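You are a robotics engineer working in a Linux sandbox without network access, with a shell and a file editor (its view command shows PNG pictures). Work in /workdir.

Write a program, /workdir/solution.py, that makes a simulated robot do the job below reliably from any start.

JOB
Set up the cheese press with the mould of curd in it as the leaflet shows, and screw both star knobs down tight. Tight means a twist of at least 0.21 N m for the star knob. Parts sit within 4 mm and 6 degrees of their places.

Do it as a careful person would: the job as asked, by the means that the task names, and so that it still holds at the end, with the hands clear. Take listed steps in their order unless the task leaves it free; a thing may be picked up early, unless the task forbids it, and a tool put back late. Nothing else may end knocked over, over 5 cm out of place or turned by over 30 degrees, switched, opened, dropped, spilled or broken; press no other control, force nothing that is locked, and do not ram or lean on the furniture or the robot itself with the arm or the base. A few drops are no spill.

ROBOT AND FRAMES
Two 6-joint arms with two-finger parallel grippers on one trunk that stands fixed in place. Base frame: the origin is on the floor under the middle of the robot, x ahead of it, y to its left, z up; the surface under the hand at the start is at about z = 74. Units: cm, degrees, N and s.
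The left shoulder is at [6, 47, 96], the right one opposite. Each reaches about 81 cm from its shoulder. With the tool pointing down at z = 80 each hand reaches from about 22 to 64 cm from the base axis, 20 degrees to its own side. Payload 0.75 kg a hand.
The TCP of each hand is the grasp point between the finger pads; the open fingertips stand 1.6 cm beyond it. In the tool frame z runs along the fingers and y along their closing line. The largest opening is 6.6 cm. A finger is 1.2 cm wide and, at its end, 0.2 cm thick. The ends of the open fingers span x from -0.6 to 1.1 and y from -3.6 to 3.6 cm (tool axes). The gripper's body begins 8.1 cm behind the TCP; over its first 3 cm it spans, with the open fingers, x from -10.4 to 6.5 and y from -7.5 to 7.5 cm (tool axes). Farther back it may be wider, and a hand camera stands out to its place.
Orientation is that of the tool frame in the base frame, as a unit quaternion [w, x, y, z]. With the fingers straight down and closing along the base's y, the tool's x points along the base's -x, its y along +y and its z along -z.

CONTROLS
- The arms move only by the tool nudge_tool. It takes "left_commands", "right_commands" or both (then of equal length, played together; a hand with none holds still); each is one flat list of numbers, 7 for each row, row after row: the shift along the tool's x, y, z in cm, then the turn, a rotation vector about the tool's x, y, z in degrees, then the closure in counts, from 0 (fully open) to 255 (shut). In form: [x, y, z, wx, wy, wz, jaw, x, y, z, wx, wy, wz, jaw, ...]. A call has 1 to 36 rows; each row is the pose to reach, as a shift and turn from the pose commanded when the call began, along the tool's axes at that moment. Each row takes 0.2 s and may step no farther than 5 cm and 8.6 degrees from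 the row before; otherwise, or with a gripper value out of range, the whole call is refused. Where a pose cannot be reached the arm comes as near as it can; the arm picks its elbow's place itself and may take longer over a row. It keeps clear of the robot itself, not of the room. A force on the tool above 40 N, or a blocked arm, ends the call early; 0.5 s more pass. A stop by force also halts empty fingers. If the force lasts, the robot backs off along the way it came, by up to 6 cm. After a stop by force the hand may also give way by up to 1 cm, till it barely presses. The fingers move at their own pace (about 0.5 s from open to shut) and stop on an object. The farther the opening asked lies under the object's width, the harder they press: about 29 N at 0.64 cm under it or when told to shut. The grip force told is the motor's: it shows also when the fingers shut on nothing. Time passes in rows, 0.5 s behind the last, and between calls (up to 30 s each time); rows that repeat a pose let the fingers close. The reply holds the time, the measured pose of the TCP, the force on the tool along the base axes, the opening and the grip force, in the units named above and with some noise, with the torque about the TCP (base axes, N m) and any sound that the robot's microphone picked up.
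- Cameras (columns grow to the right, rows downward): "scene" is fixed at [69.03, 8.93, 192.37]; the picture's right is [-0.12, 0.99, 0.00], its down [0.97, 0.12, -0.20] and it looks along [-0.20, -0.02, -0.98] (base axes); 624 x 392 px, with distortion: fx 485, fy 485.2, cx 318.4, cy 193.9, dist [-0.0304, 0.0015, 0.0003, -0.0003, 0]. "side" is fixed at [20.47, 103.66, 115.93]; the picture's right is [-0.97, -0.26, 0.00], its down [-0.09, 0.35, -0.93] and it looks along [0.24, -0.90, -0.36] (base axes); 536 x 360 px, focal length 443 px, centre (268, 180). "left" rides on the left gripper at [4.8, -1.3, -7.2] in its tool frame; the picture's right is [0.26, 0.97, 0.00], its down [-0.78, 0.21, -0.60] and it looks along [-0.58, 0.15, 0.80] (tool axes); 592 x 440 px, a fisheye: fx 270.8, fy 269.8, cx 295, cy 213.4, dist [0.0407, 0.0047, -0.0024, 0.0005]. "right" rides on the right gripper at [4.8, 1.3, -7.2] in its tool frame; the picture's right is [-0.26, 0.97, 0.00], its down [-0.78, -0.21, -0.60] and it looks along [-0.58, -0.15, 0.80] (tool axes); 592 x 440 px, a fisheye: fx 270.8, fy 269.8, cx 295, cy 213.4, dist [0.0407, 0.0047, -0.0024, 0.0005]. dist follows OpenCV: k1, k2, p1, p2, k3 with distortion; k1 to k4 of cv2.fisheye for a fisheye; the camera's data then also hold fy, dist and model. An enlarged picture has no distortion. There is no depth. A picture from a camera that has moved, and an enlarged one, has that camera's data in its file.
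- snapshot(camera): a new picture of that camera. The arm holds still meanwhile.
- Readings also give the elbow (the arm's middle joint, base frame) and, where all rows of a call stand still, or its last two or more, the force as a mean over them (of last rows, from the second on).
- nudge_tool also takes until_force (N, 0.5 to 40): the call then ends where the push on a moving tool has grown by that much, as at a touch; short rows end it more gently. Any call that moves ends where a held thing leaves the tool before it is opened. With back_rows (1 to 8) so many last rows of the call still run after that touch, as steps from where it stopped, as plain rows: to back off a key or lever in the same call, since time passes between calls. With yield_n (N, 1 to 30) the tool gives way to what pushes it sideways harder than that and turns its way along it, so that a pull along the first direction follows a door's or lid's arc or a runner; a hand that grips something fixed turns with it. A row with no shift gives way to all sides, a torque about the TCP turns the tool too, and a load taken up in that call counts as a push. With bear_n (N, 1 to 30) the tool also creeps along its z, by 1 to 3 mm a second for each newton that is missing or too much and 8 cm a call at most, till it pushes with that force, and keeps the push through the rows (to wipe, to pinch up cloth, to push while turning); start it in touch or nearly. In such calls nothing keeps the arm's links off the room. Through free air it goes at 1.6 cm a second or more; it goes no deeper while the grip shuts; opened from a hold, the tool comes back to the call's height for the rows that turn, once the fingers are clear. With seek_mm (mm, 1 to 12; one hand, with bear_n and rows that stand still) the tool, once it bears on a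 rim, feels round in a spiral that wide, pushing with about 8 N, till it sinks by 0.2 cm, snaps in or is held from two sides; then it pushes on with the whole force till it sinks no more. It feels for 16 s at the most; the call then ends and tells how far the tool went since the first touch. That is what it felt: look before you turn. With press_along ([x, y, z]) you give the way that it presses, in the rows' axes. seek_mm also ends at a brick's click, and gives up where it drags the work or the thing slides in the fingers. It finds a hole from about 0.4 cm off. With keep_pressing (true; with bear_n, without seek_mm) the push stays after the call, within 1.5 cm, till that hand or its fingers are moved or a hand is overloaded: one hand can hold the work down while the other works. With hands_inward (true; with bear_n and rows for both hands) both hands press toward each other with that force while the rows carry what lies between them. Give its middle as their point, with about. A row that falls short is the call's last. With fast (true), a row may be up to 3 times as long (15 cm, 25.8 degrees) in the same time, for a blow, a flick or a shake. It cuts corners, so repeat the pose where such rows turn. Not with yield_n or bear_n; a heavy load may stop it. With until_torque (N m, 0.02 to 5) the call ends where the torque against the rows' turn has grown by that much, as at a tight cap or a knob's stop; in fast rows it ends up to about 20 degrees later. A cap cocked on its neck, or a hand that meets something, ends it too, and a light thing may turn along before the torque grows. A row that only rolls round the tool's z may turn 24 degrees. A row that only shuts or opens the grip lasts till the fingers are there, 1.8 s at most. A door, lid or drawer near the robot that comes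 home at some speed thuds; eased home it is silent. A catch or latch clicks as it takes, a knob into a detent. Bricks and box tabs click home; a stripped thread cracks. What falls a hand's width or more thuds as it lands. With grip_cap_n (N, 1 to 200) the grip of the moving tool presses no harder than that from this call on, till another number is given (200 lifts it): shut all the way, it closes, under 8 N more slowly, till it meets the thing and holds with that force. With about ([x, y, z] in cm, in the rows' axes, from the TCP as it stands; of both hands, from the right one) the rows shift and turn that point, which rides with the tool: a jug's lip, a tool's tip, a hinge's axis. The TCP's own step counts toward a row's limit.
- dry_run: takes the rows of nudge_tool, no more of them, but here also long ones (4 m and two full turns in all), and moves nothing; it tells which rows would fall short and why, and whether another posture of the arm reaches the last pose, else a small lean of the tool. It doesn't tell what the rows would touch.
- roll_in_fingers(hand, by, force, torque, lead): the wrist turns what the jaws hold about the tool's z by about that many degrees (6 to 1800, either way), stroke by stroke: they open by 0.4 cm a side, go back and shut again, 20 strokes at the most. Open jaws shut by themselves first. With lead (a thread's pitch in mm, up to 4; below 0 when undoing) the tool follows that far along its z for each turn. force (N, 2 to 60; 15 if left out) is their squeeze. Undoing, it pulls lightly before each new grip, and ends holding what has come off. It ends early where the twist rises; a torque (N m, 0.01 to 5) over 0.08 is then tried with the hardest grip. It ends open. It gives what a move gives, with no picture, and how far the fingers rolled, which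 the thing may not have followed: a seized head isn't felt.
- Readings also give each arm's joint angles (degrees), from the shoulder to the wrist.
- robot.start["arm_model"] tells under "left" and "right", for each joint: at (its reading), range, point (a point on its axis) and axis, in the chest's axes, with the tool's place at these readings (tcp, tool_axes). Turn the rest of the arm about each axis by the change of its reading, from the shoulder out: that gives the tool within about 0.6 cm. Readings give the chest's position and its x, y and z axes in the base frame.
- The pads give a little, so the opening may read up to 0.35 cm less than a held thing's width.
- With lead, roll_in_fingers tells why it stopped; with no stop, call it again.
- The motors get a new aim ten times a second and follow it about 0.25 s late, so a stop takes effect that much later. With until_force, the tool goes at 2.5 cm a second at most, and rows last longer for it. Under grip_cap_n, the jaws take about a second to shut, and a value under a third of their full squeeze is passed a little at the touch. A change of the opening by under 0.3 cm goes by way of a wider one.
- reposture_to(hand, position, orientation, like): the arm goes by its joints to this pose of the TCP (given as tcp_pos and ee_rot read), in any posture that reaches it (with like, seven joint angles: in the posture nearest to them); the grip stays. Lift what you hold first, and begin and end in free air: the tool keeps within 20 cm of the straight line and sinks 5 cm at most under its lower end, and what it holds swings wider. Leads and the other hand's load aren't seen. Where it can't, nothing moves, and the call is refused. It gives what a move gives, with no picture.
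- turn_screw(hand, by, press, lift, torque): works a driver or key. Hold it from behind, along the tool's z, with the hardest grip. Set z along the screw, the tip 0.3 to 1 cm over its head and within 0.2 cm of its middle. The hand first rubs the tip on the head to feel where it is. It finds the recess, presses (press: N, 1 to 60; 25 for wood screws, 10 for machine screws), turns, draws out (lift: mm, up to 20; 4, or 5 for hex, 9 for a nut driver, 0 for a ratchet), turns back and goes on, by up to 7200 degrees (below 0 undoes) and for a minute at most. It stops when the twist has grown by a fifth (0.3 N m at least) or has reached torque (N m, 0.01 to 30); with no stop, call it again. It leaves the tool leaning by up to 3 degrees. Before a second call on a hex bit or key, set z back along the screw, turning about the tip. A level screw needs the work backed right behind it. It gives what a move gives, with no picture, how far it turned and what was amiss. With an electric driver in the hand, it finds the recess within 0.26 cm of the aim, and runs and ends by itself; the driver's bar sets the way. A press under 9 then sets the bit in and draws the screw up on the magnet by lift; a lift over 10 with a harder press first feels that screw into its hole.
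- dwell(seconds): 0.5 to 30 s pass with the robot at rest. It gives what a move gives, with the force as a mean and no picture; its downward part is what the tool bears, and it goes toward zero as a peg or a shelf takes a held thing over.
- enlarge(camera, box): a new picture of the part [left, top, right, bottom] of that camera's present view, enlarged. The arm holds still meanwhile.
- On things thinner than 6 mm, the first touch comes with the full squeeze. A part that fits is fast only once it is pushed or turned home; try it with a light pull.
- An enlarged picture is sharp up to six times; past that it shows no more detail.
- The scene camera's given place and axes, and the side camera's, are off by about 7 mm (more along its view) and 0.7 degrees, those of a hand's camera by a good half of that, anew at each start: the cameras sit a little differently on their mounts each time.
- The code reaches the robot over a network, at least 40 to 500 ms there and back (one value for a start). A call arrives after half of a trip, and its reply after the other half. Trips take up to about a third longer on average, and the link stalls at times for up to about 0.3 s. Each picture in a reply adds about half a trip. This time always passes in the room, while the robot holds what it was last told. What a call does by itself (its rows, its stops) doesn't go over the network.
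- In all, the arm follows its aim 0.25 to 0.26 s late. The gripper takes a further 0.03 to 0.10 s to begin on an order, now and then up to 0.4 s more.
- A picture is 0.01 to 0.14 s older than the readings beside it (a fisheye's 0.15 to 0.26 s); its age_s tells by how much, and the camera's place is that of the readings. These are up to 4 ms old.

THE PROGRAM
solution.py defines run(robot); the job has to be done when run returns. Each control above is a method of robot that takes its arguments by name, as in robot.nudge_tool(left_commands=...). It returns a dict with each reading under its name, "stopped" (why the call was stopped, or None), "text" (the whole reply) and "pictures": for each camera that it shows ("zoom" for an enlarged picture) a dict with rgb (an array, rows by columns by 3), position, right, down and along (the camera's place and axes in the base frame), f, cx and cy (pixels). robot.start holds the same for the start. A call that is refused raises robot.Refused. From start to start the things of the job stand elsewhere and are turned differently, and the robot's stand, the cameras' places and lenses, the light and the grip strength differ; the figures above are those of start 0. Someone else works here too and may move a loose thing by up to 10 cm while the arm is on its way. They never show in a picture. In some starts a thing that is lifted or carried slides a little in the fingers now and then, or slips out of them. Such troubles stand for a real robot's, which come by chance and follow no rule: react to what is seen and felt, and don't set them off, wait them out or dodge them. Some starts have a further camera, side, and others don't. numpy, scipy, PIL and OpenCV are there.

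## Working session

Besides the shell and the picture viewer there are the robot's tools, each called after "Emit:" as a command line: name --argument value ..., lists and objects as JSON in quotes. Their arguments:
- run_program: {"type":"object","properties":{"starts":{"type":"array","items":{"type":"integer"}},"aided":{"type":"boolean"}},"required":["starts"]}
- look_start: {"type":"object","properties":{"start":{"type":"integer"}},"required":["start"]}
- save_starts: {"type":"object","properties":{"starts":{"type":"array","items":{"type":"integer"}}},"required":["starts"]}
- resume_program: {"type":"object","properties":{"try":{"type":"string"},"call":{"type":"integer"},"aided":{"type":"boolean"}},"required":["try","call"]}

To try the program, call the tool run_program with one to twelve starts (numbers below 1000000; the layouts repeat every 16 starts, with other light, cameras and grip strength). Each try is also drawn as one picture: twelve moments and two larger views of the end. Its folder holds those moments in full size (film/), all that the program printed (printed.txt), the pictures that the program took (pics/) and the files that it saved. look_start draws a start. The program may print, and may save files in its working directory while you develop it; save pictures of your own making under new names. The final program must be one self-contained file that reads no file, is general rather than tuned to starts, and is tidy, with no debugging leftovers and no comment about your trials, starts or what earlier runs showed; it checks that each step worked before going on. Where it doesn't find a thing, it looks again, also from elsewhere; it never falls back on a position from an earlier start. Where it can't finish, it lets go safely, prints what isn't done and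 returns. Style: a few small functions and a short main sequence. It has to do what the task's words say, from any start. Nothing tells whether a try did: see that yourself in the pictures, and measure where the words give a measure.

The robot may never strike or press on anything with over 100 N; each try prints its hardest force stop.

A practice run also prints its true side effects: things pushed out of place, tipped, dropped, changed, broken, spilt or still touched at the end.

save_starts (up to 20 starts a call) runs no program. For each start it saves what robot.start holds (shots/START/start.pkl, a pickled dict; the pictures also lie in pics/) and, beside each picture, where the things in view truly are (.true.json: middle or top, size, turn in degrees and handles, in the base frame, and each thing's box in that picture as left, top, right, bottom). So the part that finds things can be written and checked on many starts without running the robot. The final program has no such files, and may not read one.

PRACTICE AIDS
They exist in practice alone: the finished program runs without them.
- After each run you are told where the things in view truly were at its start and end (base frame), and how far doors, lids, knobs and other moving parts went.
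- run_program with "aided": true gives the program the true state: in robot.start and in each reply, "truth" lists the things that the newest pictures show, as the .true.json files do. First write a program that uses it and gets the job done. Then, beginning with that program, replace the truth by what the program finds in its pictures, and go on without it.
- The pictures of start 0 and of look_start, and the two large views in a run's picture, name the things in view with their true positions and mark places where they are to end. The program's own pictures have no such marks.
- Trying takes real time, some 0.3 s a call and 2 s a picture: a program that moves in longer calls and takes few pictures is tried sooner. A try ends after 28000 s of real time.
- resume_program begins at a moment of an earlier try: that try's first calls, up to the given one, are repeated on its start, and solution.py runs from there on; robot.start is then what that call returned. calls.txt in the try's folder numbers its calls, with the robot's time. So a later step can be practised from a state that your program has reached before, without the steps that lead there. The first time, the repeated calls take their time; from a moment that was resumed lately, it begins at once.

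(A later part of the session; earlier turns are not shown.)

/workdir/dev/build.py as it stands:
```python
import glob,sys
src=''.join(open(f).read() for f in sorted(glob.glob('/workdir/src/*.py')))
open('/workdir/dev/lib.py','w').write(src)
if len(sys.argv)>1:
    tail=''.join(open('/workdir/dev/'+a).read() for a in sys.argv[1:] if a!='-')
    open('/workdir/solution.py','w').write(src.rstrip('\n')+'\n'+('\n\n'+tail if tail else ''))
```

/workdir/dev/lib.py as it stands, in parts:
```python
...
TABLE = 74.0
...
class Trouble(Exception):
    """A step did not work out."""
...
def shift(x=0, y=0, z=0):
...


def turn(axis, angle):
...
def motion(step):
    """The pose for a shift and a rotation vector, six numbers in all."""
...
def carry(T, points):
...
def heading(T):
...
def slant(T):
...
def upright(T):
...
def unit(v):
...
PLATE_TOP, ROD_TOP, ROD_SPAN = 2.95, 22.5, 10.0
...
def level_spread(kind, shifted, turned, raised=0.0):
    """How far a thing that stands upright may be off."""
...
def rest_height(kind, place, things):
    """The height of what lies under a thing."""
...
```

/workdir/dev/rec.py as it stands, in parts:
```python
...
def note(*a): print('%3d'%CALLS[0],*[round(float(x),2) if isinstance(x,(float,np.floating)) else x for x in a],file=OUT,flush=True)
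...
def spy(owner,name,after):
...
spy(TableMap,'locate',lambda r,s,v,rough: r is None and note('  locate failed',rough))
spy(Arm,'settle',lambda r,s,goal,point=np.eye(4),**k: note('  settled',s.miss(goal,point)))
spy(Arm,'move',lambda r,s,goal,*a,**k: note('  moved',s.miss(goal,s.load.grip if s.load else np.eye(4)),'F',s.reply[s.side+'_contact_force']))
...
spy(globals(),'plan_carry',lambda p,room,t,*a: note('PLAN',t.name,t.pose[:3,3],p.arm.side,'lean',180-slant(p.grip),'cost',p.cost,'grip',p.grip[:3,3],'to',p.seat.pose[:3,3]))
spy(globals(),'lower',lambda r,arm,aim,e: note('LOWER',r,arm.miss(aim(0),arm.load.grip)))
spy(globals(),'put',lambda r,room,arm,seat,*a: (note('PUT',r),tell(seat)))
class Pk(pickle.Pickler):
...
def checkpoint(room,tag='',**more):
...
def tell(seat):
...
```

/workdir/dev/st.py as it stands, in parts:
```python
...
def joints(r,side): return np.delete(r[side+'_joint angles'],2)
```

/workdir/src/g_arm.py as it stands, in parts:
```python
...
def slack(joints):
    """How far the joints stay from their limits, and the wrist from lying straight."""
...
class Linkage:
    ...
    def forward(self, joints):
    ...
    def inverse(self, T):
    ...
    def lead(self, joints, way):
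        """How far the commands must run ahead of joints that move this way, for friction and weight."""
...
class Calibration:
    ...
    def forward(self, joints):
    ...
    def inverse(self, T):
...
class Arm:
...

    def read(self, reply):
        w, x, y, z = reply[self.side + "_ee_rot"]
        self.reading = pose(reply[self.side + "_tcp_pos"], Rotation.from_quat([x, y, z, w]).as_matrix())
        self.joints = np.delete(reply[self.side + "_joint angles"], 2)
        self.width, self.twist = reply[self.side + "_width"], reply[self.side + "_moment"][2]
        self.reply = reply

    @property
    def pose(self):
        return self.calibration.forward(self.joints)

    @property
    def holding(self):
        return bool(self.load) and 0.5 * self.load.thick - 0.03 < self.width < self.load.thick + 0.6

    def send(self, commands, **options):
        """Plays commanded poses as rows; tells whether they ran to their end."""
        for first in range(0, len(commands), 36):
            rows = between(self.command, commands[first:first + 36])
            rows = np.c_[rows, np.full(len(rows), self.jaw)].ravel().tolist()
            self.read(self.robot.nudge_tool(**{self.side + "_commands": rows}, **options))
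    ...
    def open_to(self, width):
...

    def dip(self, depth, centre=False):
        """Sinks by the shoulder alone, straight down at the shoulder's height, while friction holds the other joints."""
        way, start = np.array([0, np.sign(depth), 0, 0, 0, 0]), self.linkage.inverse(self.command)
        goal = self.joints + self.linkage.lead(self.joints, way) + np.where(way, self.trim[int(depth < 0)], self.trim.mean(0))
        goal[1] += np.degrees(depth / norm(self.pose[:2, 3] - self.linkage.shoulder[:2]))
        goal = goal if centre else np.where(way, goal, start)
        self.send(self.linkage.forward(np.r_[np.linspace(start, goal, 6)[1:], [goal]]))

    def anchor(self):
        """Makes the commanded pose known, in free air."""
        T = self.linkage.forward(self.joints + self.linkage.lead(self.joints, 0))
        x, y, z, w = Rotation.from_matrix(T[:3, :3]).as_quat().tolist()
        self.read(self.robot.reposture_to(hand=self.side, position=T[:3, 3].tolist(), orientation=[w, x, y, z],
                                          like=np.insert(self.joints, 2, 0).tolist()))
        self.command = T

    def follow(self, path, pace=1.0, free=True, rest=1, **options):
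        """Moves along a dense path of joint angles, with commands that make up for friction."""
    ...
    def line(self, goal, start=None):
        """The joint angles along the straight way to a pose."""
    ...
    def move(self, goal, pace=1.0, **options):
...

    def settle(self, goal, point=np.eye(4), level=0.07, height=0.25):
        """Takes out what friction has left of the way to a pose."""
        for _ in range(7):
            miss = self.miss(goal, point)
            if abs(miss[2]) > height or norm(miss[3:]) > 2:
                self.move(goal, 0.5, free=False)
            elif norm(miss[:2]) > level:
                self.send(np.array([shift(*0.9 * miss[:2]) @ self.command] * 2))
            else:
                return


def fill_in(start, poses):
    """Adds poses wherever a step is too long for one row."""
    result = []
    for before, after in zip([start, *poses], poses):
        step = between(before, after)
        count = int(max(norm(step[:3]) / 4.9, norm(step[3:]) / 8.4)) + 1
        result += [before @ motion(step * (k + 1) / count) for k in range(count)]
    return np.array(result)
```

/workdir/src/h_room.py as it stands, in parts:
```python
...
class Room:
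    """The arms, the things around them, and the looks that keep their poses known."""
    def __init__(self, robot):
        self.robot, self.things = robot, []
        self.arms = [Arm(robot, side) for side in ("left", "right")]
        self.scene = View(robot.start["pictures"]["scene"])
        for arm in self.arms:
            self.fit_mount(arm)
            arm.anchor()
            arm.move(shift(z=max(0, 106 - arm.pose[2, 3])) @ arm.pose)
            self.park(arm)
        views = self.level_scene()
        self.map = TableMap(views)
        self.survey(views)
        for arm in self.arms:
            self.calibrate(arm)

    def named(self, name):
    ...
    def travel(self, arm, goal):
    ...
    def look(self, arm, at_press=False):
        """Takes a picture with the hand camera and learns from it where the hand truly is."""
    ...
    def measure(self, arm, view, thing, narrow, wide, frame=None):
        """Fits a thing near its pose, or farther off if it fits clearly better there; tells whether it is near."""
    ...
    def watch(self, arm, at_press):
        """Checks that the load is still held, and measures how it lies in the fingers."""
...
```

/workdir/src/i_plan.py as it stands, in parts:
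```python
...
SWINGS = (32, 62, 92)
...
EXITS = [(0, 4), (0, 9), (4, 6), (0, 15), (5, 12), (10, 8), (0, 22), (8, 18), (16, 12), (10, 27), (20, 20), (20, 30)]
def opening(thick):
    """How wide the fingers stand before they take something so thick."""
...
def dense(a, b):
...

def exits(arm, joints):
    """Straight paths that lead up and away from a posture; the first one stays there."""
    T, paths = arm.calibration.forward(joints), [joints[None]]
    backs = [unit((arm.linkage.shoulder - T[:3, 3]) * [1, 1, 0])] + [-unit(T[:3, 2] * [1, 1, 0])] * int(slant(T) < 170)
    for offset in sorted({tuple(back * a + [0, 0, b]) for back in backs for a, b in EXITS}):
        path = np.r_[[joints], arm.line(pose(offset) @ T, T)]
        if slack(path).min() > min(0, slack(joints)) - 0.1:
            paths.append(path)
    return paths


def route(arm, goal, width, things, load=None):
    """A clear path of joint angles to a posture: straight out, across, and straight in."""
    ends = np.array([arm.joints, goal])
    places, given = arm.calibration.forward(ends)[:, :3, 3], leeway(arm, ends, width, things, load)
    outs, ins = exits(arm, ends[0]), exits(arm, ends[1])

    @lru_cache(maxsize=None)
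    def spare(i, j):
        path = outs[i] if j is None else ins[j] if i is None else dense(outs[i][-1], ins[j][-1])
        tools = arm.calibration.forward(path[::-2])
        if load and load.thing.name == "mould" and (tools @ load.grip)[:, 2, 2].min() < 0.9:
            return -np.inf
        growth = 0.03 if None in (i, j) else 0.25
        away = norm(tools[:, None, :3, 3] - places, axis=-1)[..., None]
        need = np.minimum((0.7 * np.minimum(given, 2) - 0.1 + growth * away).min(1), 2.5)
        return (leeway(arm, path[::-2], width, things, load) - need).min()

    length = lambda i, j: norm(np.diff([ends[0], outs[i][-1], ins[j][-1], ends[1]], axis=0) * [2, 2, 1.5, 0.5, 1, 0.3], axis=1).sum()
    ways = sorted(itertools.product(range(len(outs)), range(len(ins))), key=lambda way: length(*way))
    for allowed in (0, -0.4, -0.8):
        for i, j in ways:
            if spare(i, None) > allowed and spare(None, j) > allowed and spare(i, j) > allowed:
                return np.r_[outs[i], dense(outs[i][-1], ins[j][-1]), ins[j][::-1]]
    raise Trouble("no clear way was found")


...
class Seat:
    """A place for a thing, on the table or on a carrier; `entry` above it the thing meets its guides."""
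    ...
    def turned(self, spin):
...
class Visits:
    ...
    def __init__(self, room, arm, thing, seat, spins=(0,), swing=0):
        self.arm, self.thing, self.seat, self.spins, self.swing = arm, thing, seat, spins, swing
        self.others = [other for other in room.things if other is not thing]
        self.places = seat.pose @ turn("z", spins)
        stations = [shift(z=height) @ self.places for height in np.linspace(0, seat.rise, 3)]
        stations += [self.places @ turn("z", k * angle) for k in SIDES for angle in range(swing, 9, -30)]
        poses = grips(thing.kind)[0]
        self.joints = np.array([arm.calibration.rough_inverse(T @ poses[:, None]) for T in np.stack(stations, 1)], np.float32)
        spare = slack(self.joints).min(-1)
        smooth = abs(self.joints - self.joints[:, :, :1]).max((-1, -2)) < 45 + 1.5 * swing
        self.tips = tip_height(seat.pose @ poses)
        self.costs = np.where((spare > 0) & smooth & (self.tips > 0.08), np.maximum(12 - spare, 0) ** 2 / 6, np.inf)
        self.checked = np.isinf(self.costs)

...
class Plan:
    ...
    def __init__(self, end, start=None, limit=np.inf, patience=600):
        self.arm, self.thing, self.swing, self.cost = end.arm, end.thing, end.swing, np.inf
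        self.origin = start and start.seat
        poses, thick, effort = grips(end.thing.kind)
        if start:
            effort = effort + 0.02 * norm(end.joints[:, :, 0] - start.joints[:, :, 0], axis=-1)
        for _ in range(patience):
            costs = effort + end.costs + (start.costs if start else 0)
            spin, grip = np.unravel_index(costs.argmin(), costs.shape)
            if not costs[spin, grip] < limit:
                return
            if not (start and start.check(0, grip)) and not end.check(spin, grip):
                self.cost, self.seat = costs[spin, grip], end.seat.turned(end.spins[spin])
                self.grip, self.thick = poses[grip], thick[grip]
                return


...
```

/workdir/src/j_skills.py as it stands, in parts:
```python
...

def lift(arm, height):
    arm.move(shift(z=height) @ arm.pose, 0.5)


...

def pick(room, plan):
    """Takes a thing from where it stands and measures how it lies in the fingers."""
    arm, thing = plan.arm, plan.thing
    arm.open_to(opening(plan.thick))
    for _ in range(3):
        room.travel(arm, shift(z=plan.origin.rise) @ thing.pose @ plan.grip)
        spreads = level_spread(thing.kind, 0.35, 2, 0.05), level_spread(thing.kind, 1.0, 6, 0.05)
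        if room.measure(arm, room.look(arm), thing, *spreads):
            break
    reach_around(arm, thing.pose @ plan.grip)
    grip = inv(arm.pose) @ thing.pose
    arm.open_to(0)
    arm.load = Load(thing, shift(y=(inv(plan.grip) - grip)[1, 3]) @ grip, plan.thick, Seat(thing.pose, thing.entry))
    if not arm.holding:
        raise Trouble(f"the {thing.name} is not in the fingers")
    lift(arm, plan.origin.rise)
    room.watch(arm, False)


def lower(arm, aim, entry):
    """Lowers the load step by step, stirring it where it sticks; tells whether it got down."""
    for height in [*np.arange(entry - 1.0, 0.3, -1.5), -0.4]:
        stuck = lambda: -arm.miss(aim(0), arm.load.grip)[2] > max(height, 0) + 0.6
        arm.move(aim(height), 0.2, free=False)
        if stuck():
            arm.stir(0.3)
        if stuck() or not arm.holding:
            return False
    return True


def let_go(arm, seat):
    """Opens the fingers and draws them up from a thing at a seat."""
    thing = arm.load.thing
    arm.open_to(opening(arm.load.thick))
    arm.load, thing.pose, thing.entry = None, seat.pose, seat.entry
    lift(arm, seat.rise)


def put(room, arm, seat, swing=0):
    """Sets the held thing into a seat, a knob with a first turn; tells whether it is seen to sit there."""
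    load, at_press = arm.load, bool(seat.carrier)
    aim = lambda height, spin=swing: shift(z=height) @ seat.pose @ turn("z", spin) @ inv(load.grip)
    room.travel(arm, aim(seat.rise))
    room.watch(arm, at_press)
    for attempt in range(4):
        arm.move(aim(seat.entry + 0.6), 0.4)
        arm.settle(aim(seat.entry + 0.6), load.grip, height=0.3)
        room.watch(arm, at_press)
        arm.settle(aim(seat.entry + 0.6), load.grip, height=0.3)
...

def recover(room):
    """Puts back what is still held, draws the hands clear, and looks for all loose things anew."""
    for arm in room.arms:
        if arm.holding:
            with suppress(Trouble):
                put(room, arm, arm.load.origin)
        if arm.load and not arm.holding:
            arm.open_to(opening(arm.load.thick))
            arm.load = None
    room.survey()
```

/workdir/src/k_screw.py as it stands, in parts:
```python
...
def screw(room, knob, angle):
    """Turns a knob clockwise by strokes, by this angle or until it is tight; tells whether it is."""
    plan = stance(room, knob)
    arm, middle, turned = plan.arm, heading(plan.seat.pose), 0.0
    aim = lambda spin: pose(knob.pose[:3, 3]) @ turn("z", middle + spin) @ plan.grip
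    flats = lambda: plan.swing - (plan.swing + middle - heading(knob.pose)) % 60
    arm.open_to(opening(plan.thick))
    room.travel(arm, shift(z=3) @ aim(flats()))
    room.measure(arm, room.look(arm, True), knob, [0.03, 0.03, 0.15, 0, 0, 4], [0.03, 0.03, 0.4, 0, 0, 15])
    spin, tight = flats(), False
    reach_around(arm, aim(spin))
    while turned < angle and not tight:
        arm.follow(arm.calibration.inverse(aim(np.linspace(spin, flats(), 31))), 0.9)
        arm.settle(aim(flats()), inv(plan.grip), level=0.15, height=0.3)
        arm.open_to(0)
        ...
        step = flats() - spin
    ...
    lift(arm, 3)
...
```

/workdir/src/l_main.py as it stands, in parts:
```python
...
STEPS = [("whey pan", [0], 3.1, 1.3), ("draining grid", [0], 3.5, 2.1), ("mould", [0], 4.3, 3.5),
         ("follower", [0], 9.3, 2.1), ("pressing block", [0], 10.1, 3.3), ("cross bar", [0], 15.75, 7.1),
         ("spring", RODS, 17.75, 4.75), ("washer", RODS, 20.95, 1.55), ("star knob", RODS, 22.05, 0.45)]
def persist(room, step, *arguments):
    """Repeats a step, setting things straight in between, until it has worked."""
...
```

```bash
cd /workdir; python3 - <<'E'
import re
def sub(f,a,b):
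    s=open(f).read(); assert a in s,(f,a); open(f,'w').write(s.replace(a,b))
def between(f,a,b,new):
    s=open(f).read(); i=s.index(a); j=s.index(b,i) if b else len(s); open(f,'w').write(s[:i]+new+s[j:])
g='src/g_arm.py'
between(g,'    def dip(','    def anchor','''    def dip(self, depth):
        """Sinks by the shoulder alone, straight down at the shoulder's height, while friction holds the other joints."""
        way, start = np.array([0, np.sign(depth), 0, 0, 0, 0]), self.linkage.inverse(self.command)
        angle = np.degrees(depth / norm(self.pose[:2, 3] - self.linkage.shoulder[:2]))
        goal = np.where(way, self.joints + angle + self.linkage.lead(self.joints, way) + self.trim[int(depth < 0)], start)
        self.send(self.linkage.forward(np.r_[np.linspace(start, goal, 6)[1:], [goal]]))

''')
sub(g,'''    @property
    def holding''','''    @property
    def at_shoulder_height(self):
        return abs(self.pose[2, 3] - self.linkage.shoulder[2] - 2) < 4.5

    @property
    def holding''')
between(g,'    def settle(','def fill_in','''    def settle(self, goal, point=np.eye(4), level=0.07, height=0.25):
        """Takes out what friction has left of the way to a pose."""
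        for _ in range(8):
            miss, pivot = self.miss(goal, point), pose((self.command @ point)[:3, 3])
            if norm(miss[3:]) > 2.5 or abs(miss[2]) > height and not self.at_shoulder_height:
                self.move(goal, 0.5, free=False)
            elif abs(miss[2]) > height:
                self.dip(-miss[2])
            elif norm(miss[:2]) > level or abs(miss[5]) > 6 * level:
                self.send(np.array([pivot @ motion(miss * [0.9, 0.9, 0, 0, 0, 0.9]) @ inv(pivot) @ self.command] * 2))
            else:
                return


''')
sub('src/h_room.py','arm.move(shift(z=max(0, 106 - arm.pose[2, 3])) @ arm.pose)','arm.dip(min(-1, arm.pose[2, 3] - 107))')
p='src/i_plan.py'
between(p,'def exits','def route','''def exits(arm, joints):
    """Paths that lead up and away from a posture; the first one stays there."""
    T, limit = arm.calibration.forward(joints), min(0, slack(joints)) - 0.1
    inward = unit((arm.linkage.shoulder - T[:3, 3]) * [1, 1, 0])
    backs = [inward] + [-unit(T[:3, 2] * [1, 1, 0])] * int(slant(T) < 170)
    offsets = [back * a + [0, 0, b] for back in backs for a, b in EXITS]
    offsets += [carry(turn("z", angle), 18 * inward) + [0, 0, 5] for angle in (-80, -40, 40, 80)]
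    paths = [np.r_[[joints], arm.line(pose(offset) @ T, T)] for offset in sorted(set(map(tuple, offsets)))]
    paths += [np.r_[[joints], dense(joints, joints - [0, angle, 0, 0, 0, 0])] for angle in (12, 25)]
    return [joints[None]] + [path for path in paths if slack(path).min() > limit]


''')
sub(p,'''        self.costs = np.where((spare > 0) & smooth & (self.tips > 0.08), np.maximum(12 - spare, 0) ** 2 / 6, np.inf)
''','''        stretch = np.maximum(55 - self.joints[:, :, 0, 2], 0) * (seat.pose[2, 3] + seat.entry > TABLE + ROD_TOP - 1)
        self.costs = np.where((spare > 0) & smooth & (self.tips > 0.08), np.maximum(12 - spare, 0) ** 2 / 6 + stretch, np.inf)
''')
j='src/j_skills.py'
sub(j,'''def lift(arm''','''NUDGES = [(-0.1, 0), (-0.22, 0), (-0.1, 0.14), (-0.1, -0.14), (0.04, 0), (-0.24, 0.2), (-0.24, -0.2), (-0.38, 0),
          (0.05, 0.22), (0.05, -0.22), (0.2, 0), (-0.1, 0)]


def lift(arm''')
sub(j,'level_spread(thing.kind, 0.35, 2, 0.05), level_spread(thing.kind, 1.0, 6, 0.05)','level_spread(thing.kind, 0.35, 2), level_spread(thing.kind, 1.0, 6)')
between(j,'def lower','def let_go','''def lower(arm, seat):
    """Lowers the load step by step from just over its guides; tells whether it got down."""
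    start = arm.pose
    height = lambda: (arm.pose @ arm.load.grip - seat.pose)[2, 3]
    for step, goal in enumerate([*np.arange(seat.entry - 1.2, 0.3, -1.5), -0.5]):
        if step == 0 and arm.at_shoulder_height:
            arm.dip(height() - goal)
        else:
            arm.move(shift(z=goal) @ seat.pose @ inv(arm.load.grip), 0.2, free=False)
        if height() > max(goal, 0) + 0.55 or not arm.holding:
            return False
    return True


def catch_thread(arm, seat):
    """Presses a knob onto its rod, gives it a first turn and pulls at it lightly; tells whether it is fast."""
    grip = arm.load.grip
    if lower(arm, seat):
        start = shift(z=-0.6) @ upright(arm.pose @ grip)
        arm.follow(arm.calibration.inverse(start @ turn("z", np.linspace(0, -2 * SWINGS[0], 31)) @ inv(grip)), 0.6, False)
    height = arm.pose[2, 3]
    arm.dip(-1.5)
    note("PULL", height, arm.pose[2, 3] - height, arm.reply[arm.side + "_contact_force"])
    if arm.pose[2, 3] > height + 0.3 or not arm.holding:
        return False
    arm.dip(0.1)
    return True


''')
between(j,'def put','def recover','''def put(room, arm, seat):
    """Sets the held thing into a seat, trying a little beside it where it sticks; tells whether it is seen to sit there."""
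    load, at_press = arm.load, bool(seat.carrier)
    aim = lambda height: shift(z=height) @ seat.pose @ inv(load.grip)
    enter = catch_thread if at_press and load.thing.name == "star knob" else lower
    room.travel(arm, aim(seat.rise))
    room.watch(arm, at_press)
    outward = heading_of(seat.pose[:3, 3] - arm.linkage.shoulder)
    for nudge in NUDGES:
        arm.move(aim(seat.entry + 0.9), 0.4)
        room.watch(arm, at_press)
        offset = carry(turn("z", outward), np.r_[nudge, 0] + [0 if arm.at_shoulder_height else 0.1, 0, 0])
        arm.settle(pose(offset) @ aim(seat.entry + 0.9), load.grip, 0.06, 0.5)
        if enter(arm, seat):
            break
    else:
        raise Trouble(f"the {load.thing.name} does not go down to its place")
    spin = heading(inv(seat.pose) @ arm.pose @ load.grip) * (enter is catch_thread)
    return let_go(room, arm, seat.turned(spin))


''')
between(j,'def let_go','def put','''def let_go(room, arm, seat):
    """Leaves the held thing at a seat and draws the fingers up; tells whether it is seen to sit there."""
    thing, place = arm.load.thing, seat.pose.copy()
    arm.open_to(opening(arm.load.thick))
    if not seat.carrier:
        place[2, 3] = rest_height(thing.kind, place[:3, 3], room.things)
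    arm.load, thing.pose, thing.entry = None, place, seat.entry
    lift(arm, seat.rise)
    view = room.look(arm, bool(seat.carrier))
    if not seat.carrier:
        return room.measure(arm, view, thing, level_spread(thing.kind, 0.15, 1), level_spread(thing.kind, 0.6, 4))
    thing.seated = room.measure(arm, view, thing, [0.12, 0.12, 0.12, 0.7, 0.7, 1], [0.5, 0.5, 0.8, 4, 4, 3])
    thing.pose = seat.pose @ turn("z", heading(inv(seat.pose) @ thing.pose)) if thing.seated else thing.pose
    return thing.seated


''')
sub(j,'    start = arm.pose\n    height = lambda','    height = lambda')
sub(j,'heading_of(seat.pose[:3, 3] - arm.linkage.shoulder)','np.degrees(np.arctan2(*(seat.pose[:2, 3] - arm.linkage.shoulder[:2])[::-1]))')
sub(p,'''self.cost, self.seat = costs[spin, grip], end.seat.turned(end.spins[spin])''','''self.cost, self.seat = costs[spin, grip], end.seat.turned(end.spins[spin])''')
between('src/l_main.py','    pick(room, plan)',None,'''    pick(room, plan)
    put(room, plan.arm, plan.seat.turned(plan.swing))
    return plan.thing.seated
''')
sub('dev/rec.py',"spy(globals(),'lower',lambda r,arm,aim,e: note('LOWER',r,arm.miss(aim(0),arm.load.grip)))","spy(globals(),'lower',lambda r,arm,seat: note('LOWER',r,(arm.pose@arm.load.grip-seat.pose)[:3,3],'elbow',arm.joints[2],'F',arm.reply[arm.side+'_contact_force'][2]))")
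E
cat > dev/x_d.py <<'E'
def main(robot):
    room=Room(robot); checkpoint(room,'ready')
    for name,places,height,entry in STEPS:
        seats=[Seat(shift(x,0,height),entry,room.base) for x in places]
        for seat in seats:
            persist(room,assemble,name,seat,seats[-1]); checkpoint(room,name)
    knobs=room.named('star knob')
    for angle in (1400,700,700,700,700,700,700,700):
        tight=[screw(room,k,angle) for k in knobs]; [tell(Seat(k.pose)) for k in knobs]; checkpoint(room,'round')
        if all(tight): break
E
sed -i 's/    room.measure(arm, room.look(arm, True), knob, \[0.03, 0.03, 0.15, 0, 0, 4\], \[0.03, 0.03, 0.4, 0, 0, 15\])/    room.measure(arm, room.look(arm, True), knob, [0.03, 0.03, 0.03, 0, 0, 4], [0.03, 0.03, 0.03, 0, 0, 15])/' src/k_screw.py
python3 dev/build.py rec.py x_d.py; timeout 500 python3 dev/t_plan.py 0 2 4 5 7 8 11
```

```text
0 7s pan:l0/2 grid:l30/35 moul:r45/41 foll:r0/1>(31,0)>l5/4 bloc:l10/5 bar:l15/10 spri:r30/18 spri:l45/78 wash:r35/18 wash:r0/0>(31,0)>l5/13 knob:r35/18 knob:l40/27
2 2s pan:r15/17 grid:l55/61 moul:r0/1 foll:r10/7 bloc:r15/9 bar:l0/1>(31,0)>r20/11 spri:r30/16 spri:r40/23 wash:r10/5 wash:r40/21 knob:r10/6 knob:r40/25
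4 3s pan:l10/8 grid:l45/48 moul:r0/0 foll:r0/1 bloc:r55/38 bar:l0/1>(35,4)>r0/0 spri:r15/9 spri:r0/1 wash:r15/8 wash:r10/6 knob:r35/19 knob:r0/1
5 3s pan:l0/0>(31,4)>r0/0 grid:l30/41 moul:r0/0 foll:r0/1 bloc:r0/1 bar:l0/1>(35,4)>r0/1 spri:r20/12 spri:r25/13 wash:r0/1 wash:r20/13 knob:r20/12 knob:r25/15
7 2s pan:l0/5 grid:l35/44 moul:r30/17 foll:r0/1 bloc:r50/62 bar:l0/1>(31,8)>r0/0 spri:r0/1 spri:r40/21 wash:r5/3 wash:r40/21 knob:r15/8 knob:r40/24
8 2s pan:l0/1 grid:l30/40 moul:r0/0 foll:r5/4 bloc:r30/16 bar:l20/13 spri:r0/1 spri:r40/21 wash:r0/0 wash:r40/21 knob:r0/1 knob:r40/22
11 3s pan:l0/1 grid:l30/39 moul:l10/7 foll:r25/15 bloc:r35/19 bar:l0/1 spri:r45/25 spri:r30/17 wash:r45/24 wash:r30/18 knob:r50/28 knob:r35/19
```

```bash
cd /workdir; python3 - <<'E'
exec(open('/dev/stdin').read()) if 0 else None
open('dev/ed.py','w').write('''def sub(f,a,b):
    f='/workdir/'+f; s=open(f).read(); assert a in s,(f,a); open(f,'w').write(s.replace(a,b))
def cut(f,a,b,new):
    f='/workdir/'+f; s=open(f).read(); i=s.index(a); j=s.index(b,i) if b else len(s); open(f,'w').write(s[:i]+new+s[j:])
''')
import sys; sys.path.insert(0,'dev')
from ed import *
j='src/j_skills.py'
cut(j,'def let_go','def put','''def let_go(arm, seat):
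    """Opens the fingers and draws them up from a thing at a seat."""
    thing = arm.load.thing
    arm.open_to(opening(arm.load.thick))
    arm.load, thing.pose, thing.entry = None, seat.pose.copy(), seat.entry
    lift(arm, seat.rise)


def sits(room, arm, thing):
    """Looks whether a thing sits in the press where it should; if not, its pose is the one that is seen."""
    place = thing.pose
    near = room.measure(arm, room.look(arm, True), thing, [0.12, 0.12, 0.12, 0.7, 0.7, 1], [0.5, 0.5, 0.8, 4, 4, 3])
    if near:
        thing.pose = place
    return near


''')
cut(j,'    spin = heading(inv(seat.pose)','def recover','''    thing = load.thing
    let_go(arm, seat.turned(heading(inv(seat.pose) @ arm.pose @ load.grip)))
    if at_press:
        thing.seated = enter is catch_thread or sits(room, arm, thing)
    else:
        thing.pose[2, 3] = rest_height(thing.kind, thing.pose[:3, 3], room.things)


''')
sub(j,'trying a little beside it where it sticks; tells whether it is seen to sit there."""','trying a little beside it where it sticks."""')
sub('dev/rec.py',"(note('PUT',r),tell(seat))","(note('PUT',[t.name for t in room.things if t.seated][-1:]),tell(seat))")
E
python3 dev/build.py rec.py x_d.py
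```

```text
(no output)
```

Emit:
run_program --starts '[5,8,4,2]' --aided true

```text
start 5: the program ran to its end; ended at 93 s after 57 calls; force stops 0; side effects: cp tray is still touched; picture: runs/019_start5/film.png
truly, at the start (base frame, cm): press base middle [44.1, -12.1, 85.2], turned 11.0 degrees; whey pan middle [44.2, 9.1, 75.2], turned 40.0 degrees; draining grid middle [61.5, 20.2, 76.1], turned -106.0 degrees; cheese mould middle [47.6, -28.5, 77.6], turned -90.0 degrees; follower middle [40.2, -39.4, 76.0], turned -27.0 degrees; pressing block middle [35.1, -28.6, 76.8], turned -28.0 degrees; cross bar middle [39.7, 30.3, 75.0], turned 137.0 degrees; spring middle [67.1, -24.6, 75.6], turned -26.0 degrees; brass washer middle [57.4, -42.0, 76.0], turned -80.0 degrees; spring middle [70.0, -43.4, 75.6], turned -3.0 degrees; brass washer middle [52.5, -42.9, 76.0], turned -80.0 degrees; star knob middle [30.6, -45.5, 75.1], turned 139.0 degrees; star knob middle [70.0, -49.2, 75.1], turned -158.0 degrees; peg board middle [55.0, -42.9, 75.2], turned -170.0 degrees
truly, at the end (base frame, cm): press base middle [44.1, -12.1, 85.2], turned 11.0 degrees; whey pan middle [30.7, 4.3, 76.4], turned 0.0 degrees; draining grid middle [61.5, 20.2, 76.1], turned -106.0 degrees; cheese mould middle [47.6, -28.5, 77.6], turned -90.0 degrees; follower middle [40.2, -39.4, 76.0], turned -27.0 degrees; pressing block middle [35.1, -28.6, 76.8], turned -28.0 degrees; cross bar middle [39.7, 30.3, 75.0], turned 137.0 degrees; spring middle [67.1, -24.6, 75.6], turned -26.0 degrees; brass washer middle [57.4, -42.0, 76.0], turned -80.0 degrees; spring middle [70.0, -43.4, 75.6], turned -3.0 degrees; brass washer middle [52.5, -42.9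, 76.0], turned -80.0 degrees; star knob middle [30.6, -45.5, 75.1], turned 139.0 degrees; star knob middle [70.0, -49.2, 75.1], turned -158.0 degrees
ry + 0.9), load.grip, 0.06, 0.5)
    ~~~~~~~~~~^^^^^^^^^^^^^^^^^^^^^^^^^^^^^^^^^^^^^^^^^^^^^^^^^^^^^^^^^^^^
  File "solution.py", line 1571, in g
    r=f(*a,**k); after(r,*a,**k); return r
                 ~~~~~^^^^^^^^^^
TypeError: <lambda>() takes from 3 to 4 positional arguments but 6 were given

start 8: the program ran to its end; ended at 91 s after 51 calls; force stops 0; side effects: cp tray is still touched; picture: runs/019_start8/film.png
truly, at the start (base frame, cm): press base middle [44.8, -3.4, 85.2], turned 89.0 degrees; whey pan middle [49.8, 20.5, 75.2], turned -113.0 degrees; draining grid middle [66.3, 15.1, 76.1], turned -99.0 degrees; cheese mould middle [51.6, -27.6, 77.6], turned -53.0 degrees; follower middle [41.7, -50.9, 76.0], turned 147.0 degrees; pressing block middle [67.9, -21.7, 76.8], turned 96.0 degrees; cross bar middle [63.6, 42.6, 75.0], turned 44.0 degrees; spring middle [60.7, -17.4, 75.6], turned 150.0 degrees; brass washer middle [67.3, -40.3, 76.0], turned -90.0 degrees; spring middle [60.4, -53.3, 75.6], turned -151.0 degrees; brass washer middle [62.3, -40.3, 76.0], turned -90.0 degrees; star knob middle [61.4, -22.9, 75.1], turned 179.0 degrees; star knob middle [41.9, -27.0, 75.1], turned 35.0 degrees; peg board middle [64.8, -40.8, 75.2], turned -180.0 degrees
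truly, at the end (base frame, cm): press base middle [44.8, -3.4, 85.2], turned 89.0 degrees; whey pan middle [44.8, -3.5, 80.8], turned -91.0 degrees; draining grid middle [66.3, 15.1, 76.1], turned -99.0 degrees; cheese mould middle [51.6, -27.6, 77.6], turned -53.0 degrees; follower middle [41.7, -50.9, 76.0], turned 147.0 degrees; pressing block middle [67.9, -21.7, 76.8], turned 96.0 degrees; cross bar middle [63.6, 42.6, 75.0], turned 44.0 degrees; spring middle [60.7, -17.4, 75.6], turned 150.0 degrees; brass washer middle [67.3, -40.3, 76.0], turned -90.0 degrees; spring middle [60.4, -53.3, 75.6], turned -151.0 degrees; brass washer middle [62.3, -40.3, 76.0], turned -90.0 degrees; star knob middle [61.4, -22.9, 75.1], turned 179.0 degrees; star knob middle [41.9, -27.0, 75.1], turned 35.0 degrees; gingerbread roof middle [42.2, -95.0, 75.4], turned -90.0 degrees
ry + 0.9), load.grip, 0.06, 0.5)
    ~~~~~~~~~~^^^^^^^^^^^^^^^^^^^^^^^^^^^^^^^^^^^^^^^^^^^^^^^^^^^^^^^^^^^^
  File "solution.py", line 1571, in g
    r=f(*a,**k); after(r,*a,**k); return r
                 ~~~~~^^^^^^^^^^
TypeError: <lambda>() takes from 3 to 4 positional arguments but 6 were given

start 4: the program ran to its end; ended at 89 s after 51 calls; force stops 0; side effects: cp tray is still touched; picture: runs/019_start4/film.png
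truly, at the start (base frame, cm): press base middle [40.9, -9.9, 85.2], turned 179.0 degrees; whey pan middle [46.1, 17.3, 75.2], turned 32.0 degrees; draining grid middle [62.4, 12.1, 76.1], turned -93.0 degrees; cheese mould middle [47.8, -25.7, 77.6], turned -9.0 degrees; follower middle [60.4, -58.3, 76.0], turned -31.0 degrees; pressing block middle [62.5, -1.9, 76.8], turned -76.0 degrees; cross bar middle [46.9, 35.5, 75.0], turned 29.0 degrees; spring middle [50.4, -44.4, 75.6], turned 32.0 degrees; brass washer middle [65.6, -34.4, 76.0], turned -91.0 degrees; spring middle [55.6, -24.2, 75.6], turned 51.0 degrees; brass washer middle [60.6, -34.4, 76.0], turned -91.0 degrees; star knob middle [38.5, -33.4, 75.1], turned -118.0 degrees; star knob middle [73.0, -49.3, 75.1], turned 42.0 degrees
truly, at the end (base frame, cm): press base middle [40.9, -9.9, 85.2], turned 179.0 degrees; whey pan middle [41.0, -9.6, 82.3], turned -1.0 degrees; draining grid middle [62.4, 12.1, 76.1], turned -93.0 degrees; cheese mould middle [47.8, -25.7, 77.6], turned -9.0 degrees; follower middle [60.4, -58.3, 76.0], turned -31.0 degrees; pressing block middle [62.5, -1.9, 76.8], turned -76.0 degrees; cross bar middle [46.9, 35.5, 75.0], turned 29.0 degrees; spring middle [50.4, -44.4, 75.6], turned 32.0 degrees; brass washer middle [65.6, -34.4, 76.0], turned -91.0 degrees; spring middle [55.6, -24.2, 75.6], turned 51.0 degrees; brass washer middle [60.6, -34.4, 76.0], turned -91.0 degrees; star knob middle [38.5, -33.4, 75.1], turned -118.0 degrees; star knob middle [73.0, -49.3, 75.1], turned 42.0 degrees; peg board middle [63.1, -34.9, 75.2], turned 179.0 degrees; leaflet middle [83.0, -5.5, 87.3], turned -94.0 degrees
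ry + 0.9), load.grip, 0.06, 0.5)
    ~~~~~~~~~~^^^^^^^^^^^^^^^^^^^^^^^^^^^^^^^^^^^^^^^^^^^^^^^^^^^^^^^^^^^^
  File "solution.py", line 1571, in g
    r=f(*a,**k); after(r,*a,**k); return r
                 ~~~~~^^^^^^^^^^
TypeError: <lambda>() takes from 3 to 4 positional arguments but 6 were given

start 2: the program ran to its end; ended at 99 s after 53 calls; force stops 0; side effects: cp tray is still touched; picture: runs/019_start2/film.png
truly, at the start (base frame, cm): press base middle [53.3, -9.3, 85.2], turned -88.0 degrees; whey pan middle [33.1, 15.2, 75.2], turned -100.0 degrees; draining grid middle [56.8, 20.6, 76.1], turned -81.0 degrees; cheese mould middle [35.0, -26.4, 77.6], turned 94.0 degrees; follower middle [42.4, -51.9, 76.0], turned -106.0 degrees; pressing block middle [33.2, -12.7, 76.8], turned -58.0 degrees; cross bar middle [60.7, 35.8, 75.0], turned 166.0 degrees; spring middle [72.5, -40.7, 75.6], turned 22.0 degrees; brass washer middle [64.9, -43.7, 76.0], turned -90.0 degrees; spring middle [24.6, -34.1, 75.6], turned -12.0 degrees; brass washer middle [59.9, -43.7, 76.0], turned -90.0 degrees; star knob middle [46.2, -26.8, 75.1], turned -151.0 degrees; star knob middle [60.7, -32.1, 75.1], turned -152.0 degrees; peg board middle [62.4, -44.2, 75.2], turned 180.0 degrees; leaflet middle [82.4, -14.5, 87.3], turned -91.0 degrees
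truly, at the end (base frame, cm): press base middle [53.3, -9.3, 85.2], turned -88.0 degrees; whey pan middle [31.6, 0.5, 75.7], turned -150.0 degrees; draining grid middle [56.8, 20.6, 76.1], turned -81.0 degrees; cheese mould middle [35.0, -26.4, 77.6], turned 94.0 degrees; follower middle [42.4, -51.9, 76.0], turned -106.0 degrees; pressing block middle [33.2, -12.7, 76.8], turned -58.0 degrees; cross bar middle [60.7, 35.8, 75.0], turned 166.0 degrees; spring middle [72.5, -40.7, 75.6], turned 22.0 degrees; brass washer middle [64.9, -43.7, 76.0], turned -90.0 degrees; spring middle [24.6, -34.1, 75.6], turned -12.0 degrees; brass washer middle [59.9, -43.7, 76.0], turned -90.0 degrees; star knob middle [46.2, -26.8, 75.1], turned -151.0 degrees; star knob middle [60.7, -32.1, 75.1], turned -152.0 degrees
ry + 0.9), load.grip, 0.06, 0.5)
    ~~~~~~~~~~^^^^^^^^^^^^^^^^^^^^^^^^^^^^^^^^^^^^^^^^^^^^^^^^^^^^^^^^^^^^
  File "solution.py", line 1571, in g
    r=f(*a,**k); after(r,*a,**k); return r
                 ~~~~~^^^^^^^^^^
TypeError: <lambda>() takes from 3 to 4 positional arguments but 6 were given
```

```bash
cd /workdir; sed -i "s/lambda r,s,goal,point=np.eye(4),\*\*k: note('  settled'/lambda r,s,goal,point=np.eye(4),*a,**k: note('  settled'/" dev/rec.py; grep -n "settled" dev/rec.py; python3 dev/build.py rec.py x_d.py; python3 -m pyflakes solution.py 2>&1 | head; cat src/j_skills.py | sed -n 40,130p
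```

```text
36:spy(Arm,'settle',lambda r,s,goal,point=np.eye(4),*a,**k: note('  settled',s.miss(goal,point)))
python3.13: No module named pyflakes


def lower(arm, seat):
    """Lowers the load step by step from just over its guides; tells whether it got down."""
    height = lambda: (arm.pose @ arm.load.grip - seat.pose)[2, 3]
    for step, goal in enumerate([*np.arange(seat.entry - 1.2, 0.3, -1.5), -0.5]):
        if step == 0 and arm.at_shoulder_height:
            arm.dip(height() - goal)
        else:
            arm.move(shift(z=goal) @ seat.pose @ inv(arm.load.grip), 0.2, free=False)
        if height() > max(goal, 0) + 0.55 or not arm.holding:
            return False
    return True


def catch_thread(arm, seat):
    """Presses a knob onto its rod, gives it a first turn and pulls at it lightly; tells whether it is fast."""
    grip = arm.load.grip
    if lower(arm, seat):
        start = shift(z=-0.6) @ upright(arm.pose @ grip)
        arm.follow(arm.calibration.inverse(start @ turn("z", np.linspace(0, -2 * SWINGS[0], 31)) @ inv(grip)), 0.6, False)
    height = arm.pose[2, 3]
    arm.dip(-1.5)
    note("PULL", height, arm.pose[2, 3] - height, arm.reply[arm.side + "_contact_force"])
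    if arm.pose[2, 3] > height + 0.3 or not arm.holding:
        return False
    arm.dip(0.1)
    return True


def let_go(arm, seat):
    """Opens the fingers and draws them up from a thing at a seat."""
    thing = arm.load.thing
    arm.open_to(opening(arm.load.thick))
    arm.load, thing.pose, thing.entry = None, seat.pose.copy(), seat.entry
    lift(arm, seat.rise)


def sits(room, arm, thing):
    """Looks whether a thing sits in the press where it should; if not, its pose is the one that is seen."""
    place = thing.pose
    near = room.measure(arm, room.look(arm, True), thing, [0.12, 0.12, 0.12, 0.7, 0.7, 1], [0.5, 0.5, 0.8, 4, 4, 3])
    if near:
        thing.pose = place
    return near


def put(room, arm, seat):
    """Sets the held thing into a seat, trying a little beside it where it sticks."""
    load, at_press = arm.load, bool(seat.carrier)
    aim = lambda height: shift(z=height) @ seat.pose @ inv(load.grip)
    enter = catch_thread if at_press and load.thing.name == "star knob" else lower
    room.travel(arm, aim(seat.rise))
    room.watch(arm, at_press)
    outward = np.degrees(np.arctan2(*(seat.pose[:2, 3] - arm.linkage.shoulder[:2])[::-1]))
    for nudge in NUDGES:
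        arm.move(aim(seat.entry + 0.9), 0.4)
        room.watch(arm, at_press)
        offset = carry(turn("z", outward), np.r_[nudge, 0] + [0 if arm.at_shoulder_height else 0.1, 0, 0])
        arm.settle(pose(offset) @ aim(seat.entry + 0.9), load.grip, 0.06, 0.5)
        if enter(arm, seat):
            break
    else:
        raise Trouble(f"the {load.thing.name} does not go down to its place")
    thing = load.thing
    let_go(arm, seat.turned(heading(inv(seat.pose) @ arm.pose @ load.grip)))
    if at_press:
        thing.seated = enter is catch_thread or sits(room, arm, thing)
    else:
        thing.pose[2, 3] = rest_height(thing.kind, thing.pose[:3, 3], room.things)


def recover(room):
    """Puts back what is still held, draws the hands clear, and looks for all loose things anew."""
    for arm in room.arms:
        if arm.holding:
            with suppress(Trouble):
                put(room, arm, arm.load.origin)
        if arm.load and not arm.holding:
            arm.open_to(opening(arm.load.thick))
            arm.load = None
    room.survey()
```

Emit:
run_program --starts '[5,8,4]' --aided true

```text
start 5: the program ran to its end; ended at 901 s after 684 calls; force stops 0; side effects: none; picture: runs/020_start5/film.png
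truly, at the start (base frame, cm): press base middle [44.1, -12.1, 85.2], turned 11.0 degrees; whey pan middle [44.2, 9.1, 75.2], turned 40.0 degrees; draining grid middle [61.5, 20.2, 76.1], turned -106.0 degrees; cheese mould middle [47.6, -28.5, 77.6], turned -90.0 degrees; follower middle [40.2, -39.4, 76.0], turned -27.0 degrees; pressing block middle [35.1, -28.6, 76.8], turned -28.0 degrees; cross bar middle [39.7, 30.3, 75.0], turned 137.0 degrees; spring middle [67.1, -24.6, 75.6], turned -26.0 degrees; brass washer middle [57.4, -42.0, 76.0], turned -80.0 degrees; spring middle [70.0, -43.4, 75.6], turned -3.0 degrees; brass washer middle [52.5, -42.9, 76.0], turned -80.0 degrees; star knob middle [30.6, -45.5, 75.1], turned 139.0 degrees; star knob middle [70.0, -49.2, 75.1], turned -158.0 degrees; peg board middle [55.0, -42.9, 75.2], turned -170.0 degrees
truly, at the end (base frame, cm): press base middle [44.1, -12.1, 85.2], turned 11.0 degrees; whey pan middle [44.2, -12.2, 78.3], turned 11.0 degrees; draining grid middle [44.2, -12.2, 79.6], turned -169.0 degrees; cheese mould middle [44.1, -12.0, 81.9], turned -62.0 degrees; follower middle [44.2, -11.9, 85.3], turned -10.0 degrees; pressing block middle [44.2, -11.8, 86.9], turned -18.0 degrees; cross bar middle [44.1, -12.0, 90.8], turned 11.0 degrees; spring middle [54.0, -10.1, 93.4], turned -14.0 degrees; brass washer middle [53.9, -10.2, 95.2], turned -40.0 degrees; spring middle [34.3, -13.8, 93.4], turned 36.0 degrees; brass washer middle [34.3, -14.0, 95.2], turned -41.0 degrees; star knob middle [30.6, -45.5, 75.1], turned 139.0 degrees; star knob middle [34.3, -13.9, 97.2], turned -141.0 degrees; peg board middle [54.8, -43.0, 75.2], turned -170.0 degrees; folded green t-shirt middle [46.2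, 75.5, 77.1], turned -89.0 degrees; folded green t-shirt middle [46.5, 75.9, 75.0], turned -91.0 degrees
ick
    if room.measure(arm, room.look(arm), thing, *spreads):
       ~~~~~~~~~~~~^^^^^^^^^^^^^^^^^^^^^^^^^^^^^^^^^^^^^^
  File "solution.py", line 1147, in measure
    raise Trouble(f"the {thing.name} is not seen where it should be")
<run_path>.Trouble: the star knob is not seen where it should be

start 8: the program ran to its end; ended at 733 s after 513 calls; force stops 0; side effects: none; picture: runs/020_start8/film.png
truly, at the start (base frame, cm): press base middle [44.8, -3.4, 85.2], turned 89.0 degrees; whey pan middle [49.8, 20.5, 75.2], turned -113.0 degrees; draining grid middle [66.3, 15.1, 76.1], turned -99.0 degrees; cheese mould middle [51.6, -27.6, 77.6], turned -53.0 degrees; follower middle [41.7, -50.9, 76.0], turned 147.0 degrees; pressing block middle [67.9, -21.7, 76.8], turned 96.0 degrees; cross bar middle [63.6, 42.6, 75.0], turned 44.0 degrees; spring middle [60.7, -17.4, 75.6], turned 150.0 degrees; brass washer middle [67.3, -40.3, 76.0], turned -90.0 degrees; spring middle [60.4, -53.3, 75.6], turned -151.0 degrees; brass washer middle [62.3, -40.3, 76.0], turned -90.0 degrees; star knob middle [61.4, -22.9, 75.1], turned 179.0 degrees; star knob middle [41.9, -27.0, 75.1], turned 35.0 degrees; peg board middle [64.8, -40.8, 75.2], turned -180.0 degrees
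truly, at the end (base frame, cm): press base middle [44.8, -3.4, 85.2], turned 89.0 degrees; whey pan middle [44.9, -3.5, 78.3], turned -91.0 degrees; draining grid middle [45.0, -3.6, 79.6], turned -91.0 degrees; cheese mould middle [44.8, -3.5, 81.9], turned -21.0 degrees; follower middle [44.9, -3.5, 85.3], turned -155.0 degrees; pressing block middle [45.0, -3.5, 86.9], turned 139.0 degrees; cross bar middle [44.9, -3.4, 90.7], turned -91.0 degrees; spring middle [45.1, 6.7, 93.2], turned 164.0 degrees; brass washer middle [45.0, 6.6, 95.1], turned -62.0 degrees; spring middle [44.7, -13.4, 93.4], turned -99.0 degrees; brass washer middle [44.6, -13.3, 95.2], turned -54.0 degrees; star knob middle [61.4, -22.9, 75.1], turned 179.0 degrees; star knob middle [44.6, -13.4, 97.2], turned -4.0 degrees; peg board middle [64.8, -40.8, 75.2], turned -180.0 degrees; leaflet middle [86.1, -14.8, 87.3], turned -86.0 degrees; folded green t-shirt middle [51.2, 80.5, 77.1], turned -89.0 degrees
ick
    if room.measure(arm, room.look(arm), thing, *spreads):
       ~~~~~~~~~~~~^^^^^^^^^^^^^^^^^^^^^^^^^^^^^^^^^^^^^^
  File "solution.py", line 1147, in measure
    raise Trouble(f"the {thing.name} is not seen where it should be")
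<run_path>.Trouble: the star knob is not seen where it should be

start 4: the program ran to its end; ended at 1290 s after 705 calls; force stops 0; side effects: none; picture: runs/020_start4/film.png
truly, at the start (base frame, cm): press base middle [40.9, -9.9, 85.2], turned 179.0 degrees; whey pan middle [46.1, 17.3, 75.2], turned 32.0 degrees; draining grid middle [62.4, 12.1, 76.1], turned -93.0 degrees; cheese mould middle [47.8, -25.7, 77.6], turned -9.0 degrees; follower middle [60.4, -58.3, 76.0], turned -31.0 degrees; pressing block middle [62.5, -1.9, 76.8], turned -76.0 degrees; cross bar middle [46.9, 35.5, 75.0], turned 29.0 degrees; spring middle [50.4, -44.4, 75.6], turned 32.0 degrees; brass washer middle [65.6, -34.4, 76.0], turned -91.0 degrees; spring middle [55.6, -24.2, 75.6], turned 51.0 degrees; brass washer middle [60.6, -34.4, 76.0], turned -91.0 degrees; star knob middle [38.5, -33.4, 75.1], turned -118.0 degrees; star knob middle [73.0, -49.3, 75.1], turned 42.0 degrees
truly, at the end (base frame, cm): press base middle [41.0, -10.2, 85.2], turned 179.0 degrees; whey pan middle [41.1, -10.2, 78.3], turned -1.0 degrees; draining grid middle [41.1, -10.3, 79.6], turned 179.0 degrees; cheese mould middle [41.1, -10.1, 81.9], turned 4.0 degrees; follower middle [41.1, -10.2, 85.2], turned 28.0 degrees; pressing block middle [41.2, -10.1, 86.8], turned -33.0 degrees; cross bar middle [41.0, -10.1, 90.6], turned -1.0 degrees; spring middle [51.0, -10.3, 93.1], turned 77.0 degrees; brass washer middle [51.1, -10.3, 95.0], turned -57.0 degrees; spring middle [31.1, -10.0, 93.4], turned 77.0 degrees; brass washer middle [31.1, -10.0, 95.2], turned -48.0 degrees; star knob middle [31.0, -10.0, 96.6], turned -18.0 degrees; star knob middle [51.0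, -10.4, 96.4], turned -170.0 degrees; folded green t-shirt middle [46.2, 75.5, 77.1], turned -89.0 degrees; folded green t-shirt middle [46.5, 76.0, 75.0], turned -91.0 degrees
      ~~~~~^^^^^^^^^^^^^^
  File "solution.py", line 1500, in screw
    reach_around(arm, aim(spin))
    ~~~~~~~~~~~~^^^^^^^^^^^^^^^^
  File "solution.py", line 1371, in reach_around
    raise Trouble("the fingers did not get around a part")
<run_path>.Trouble: the fingers did not get around a part
```

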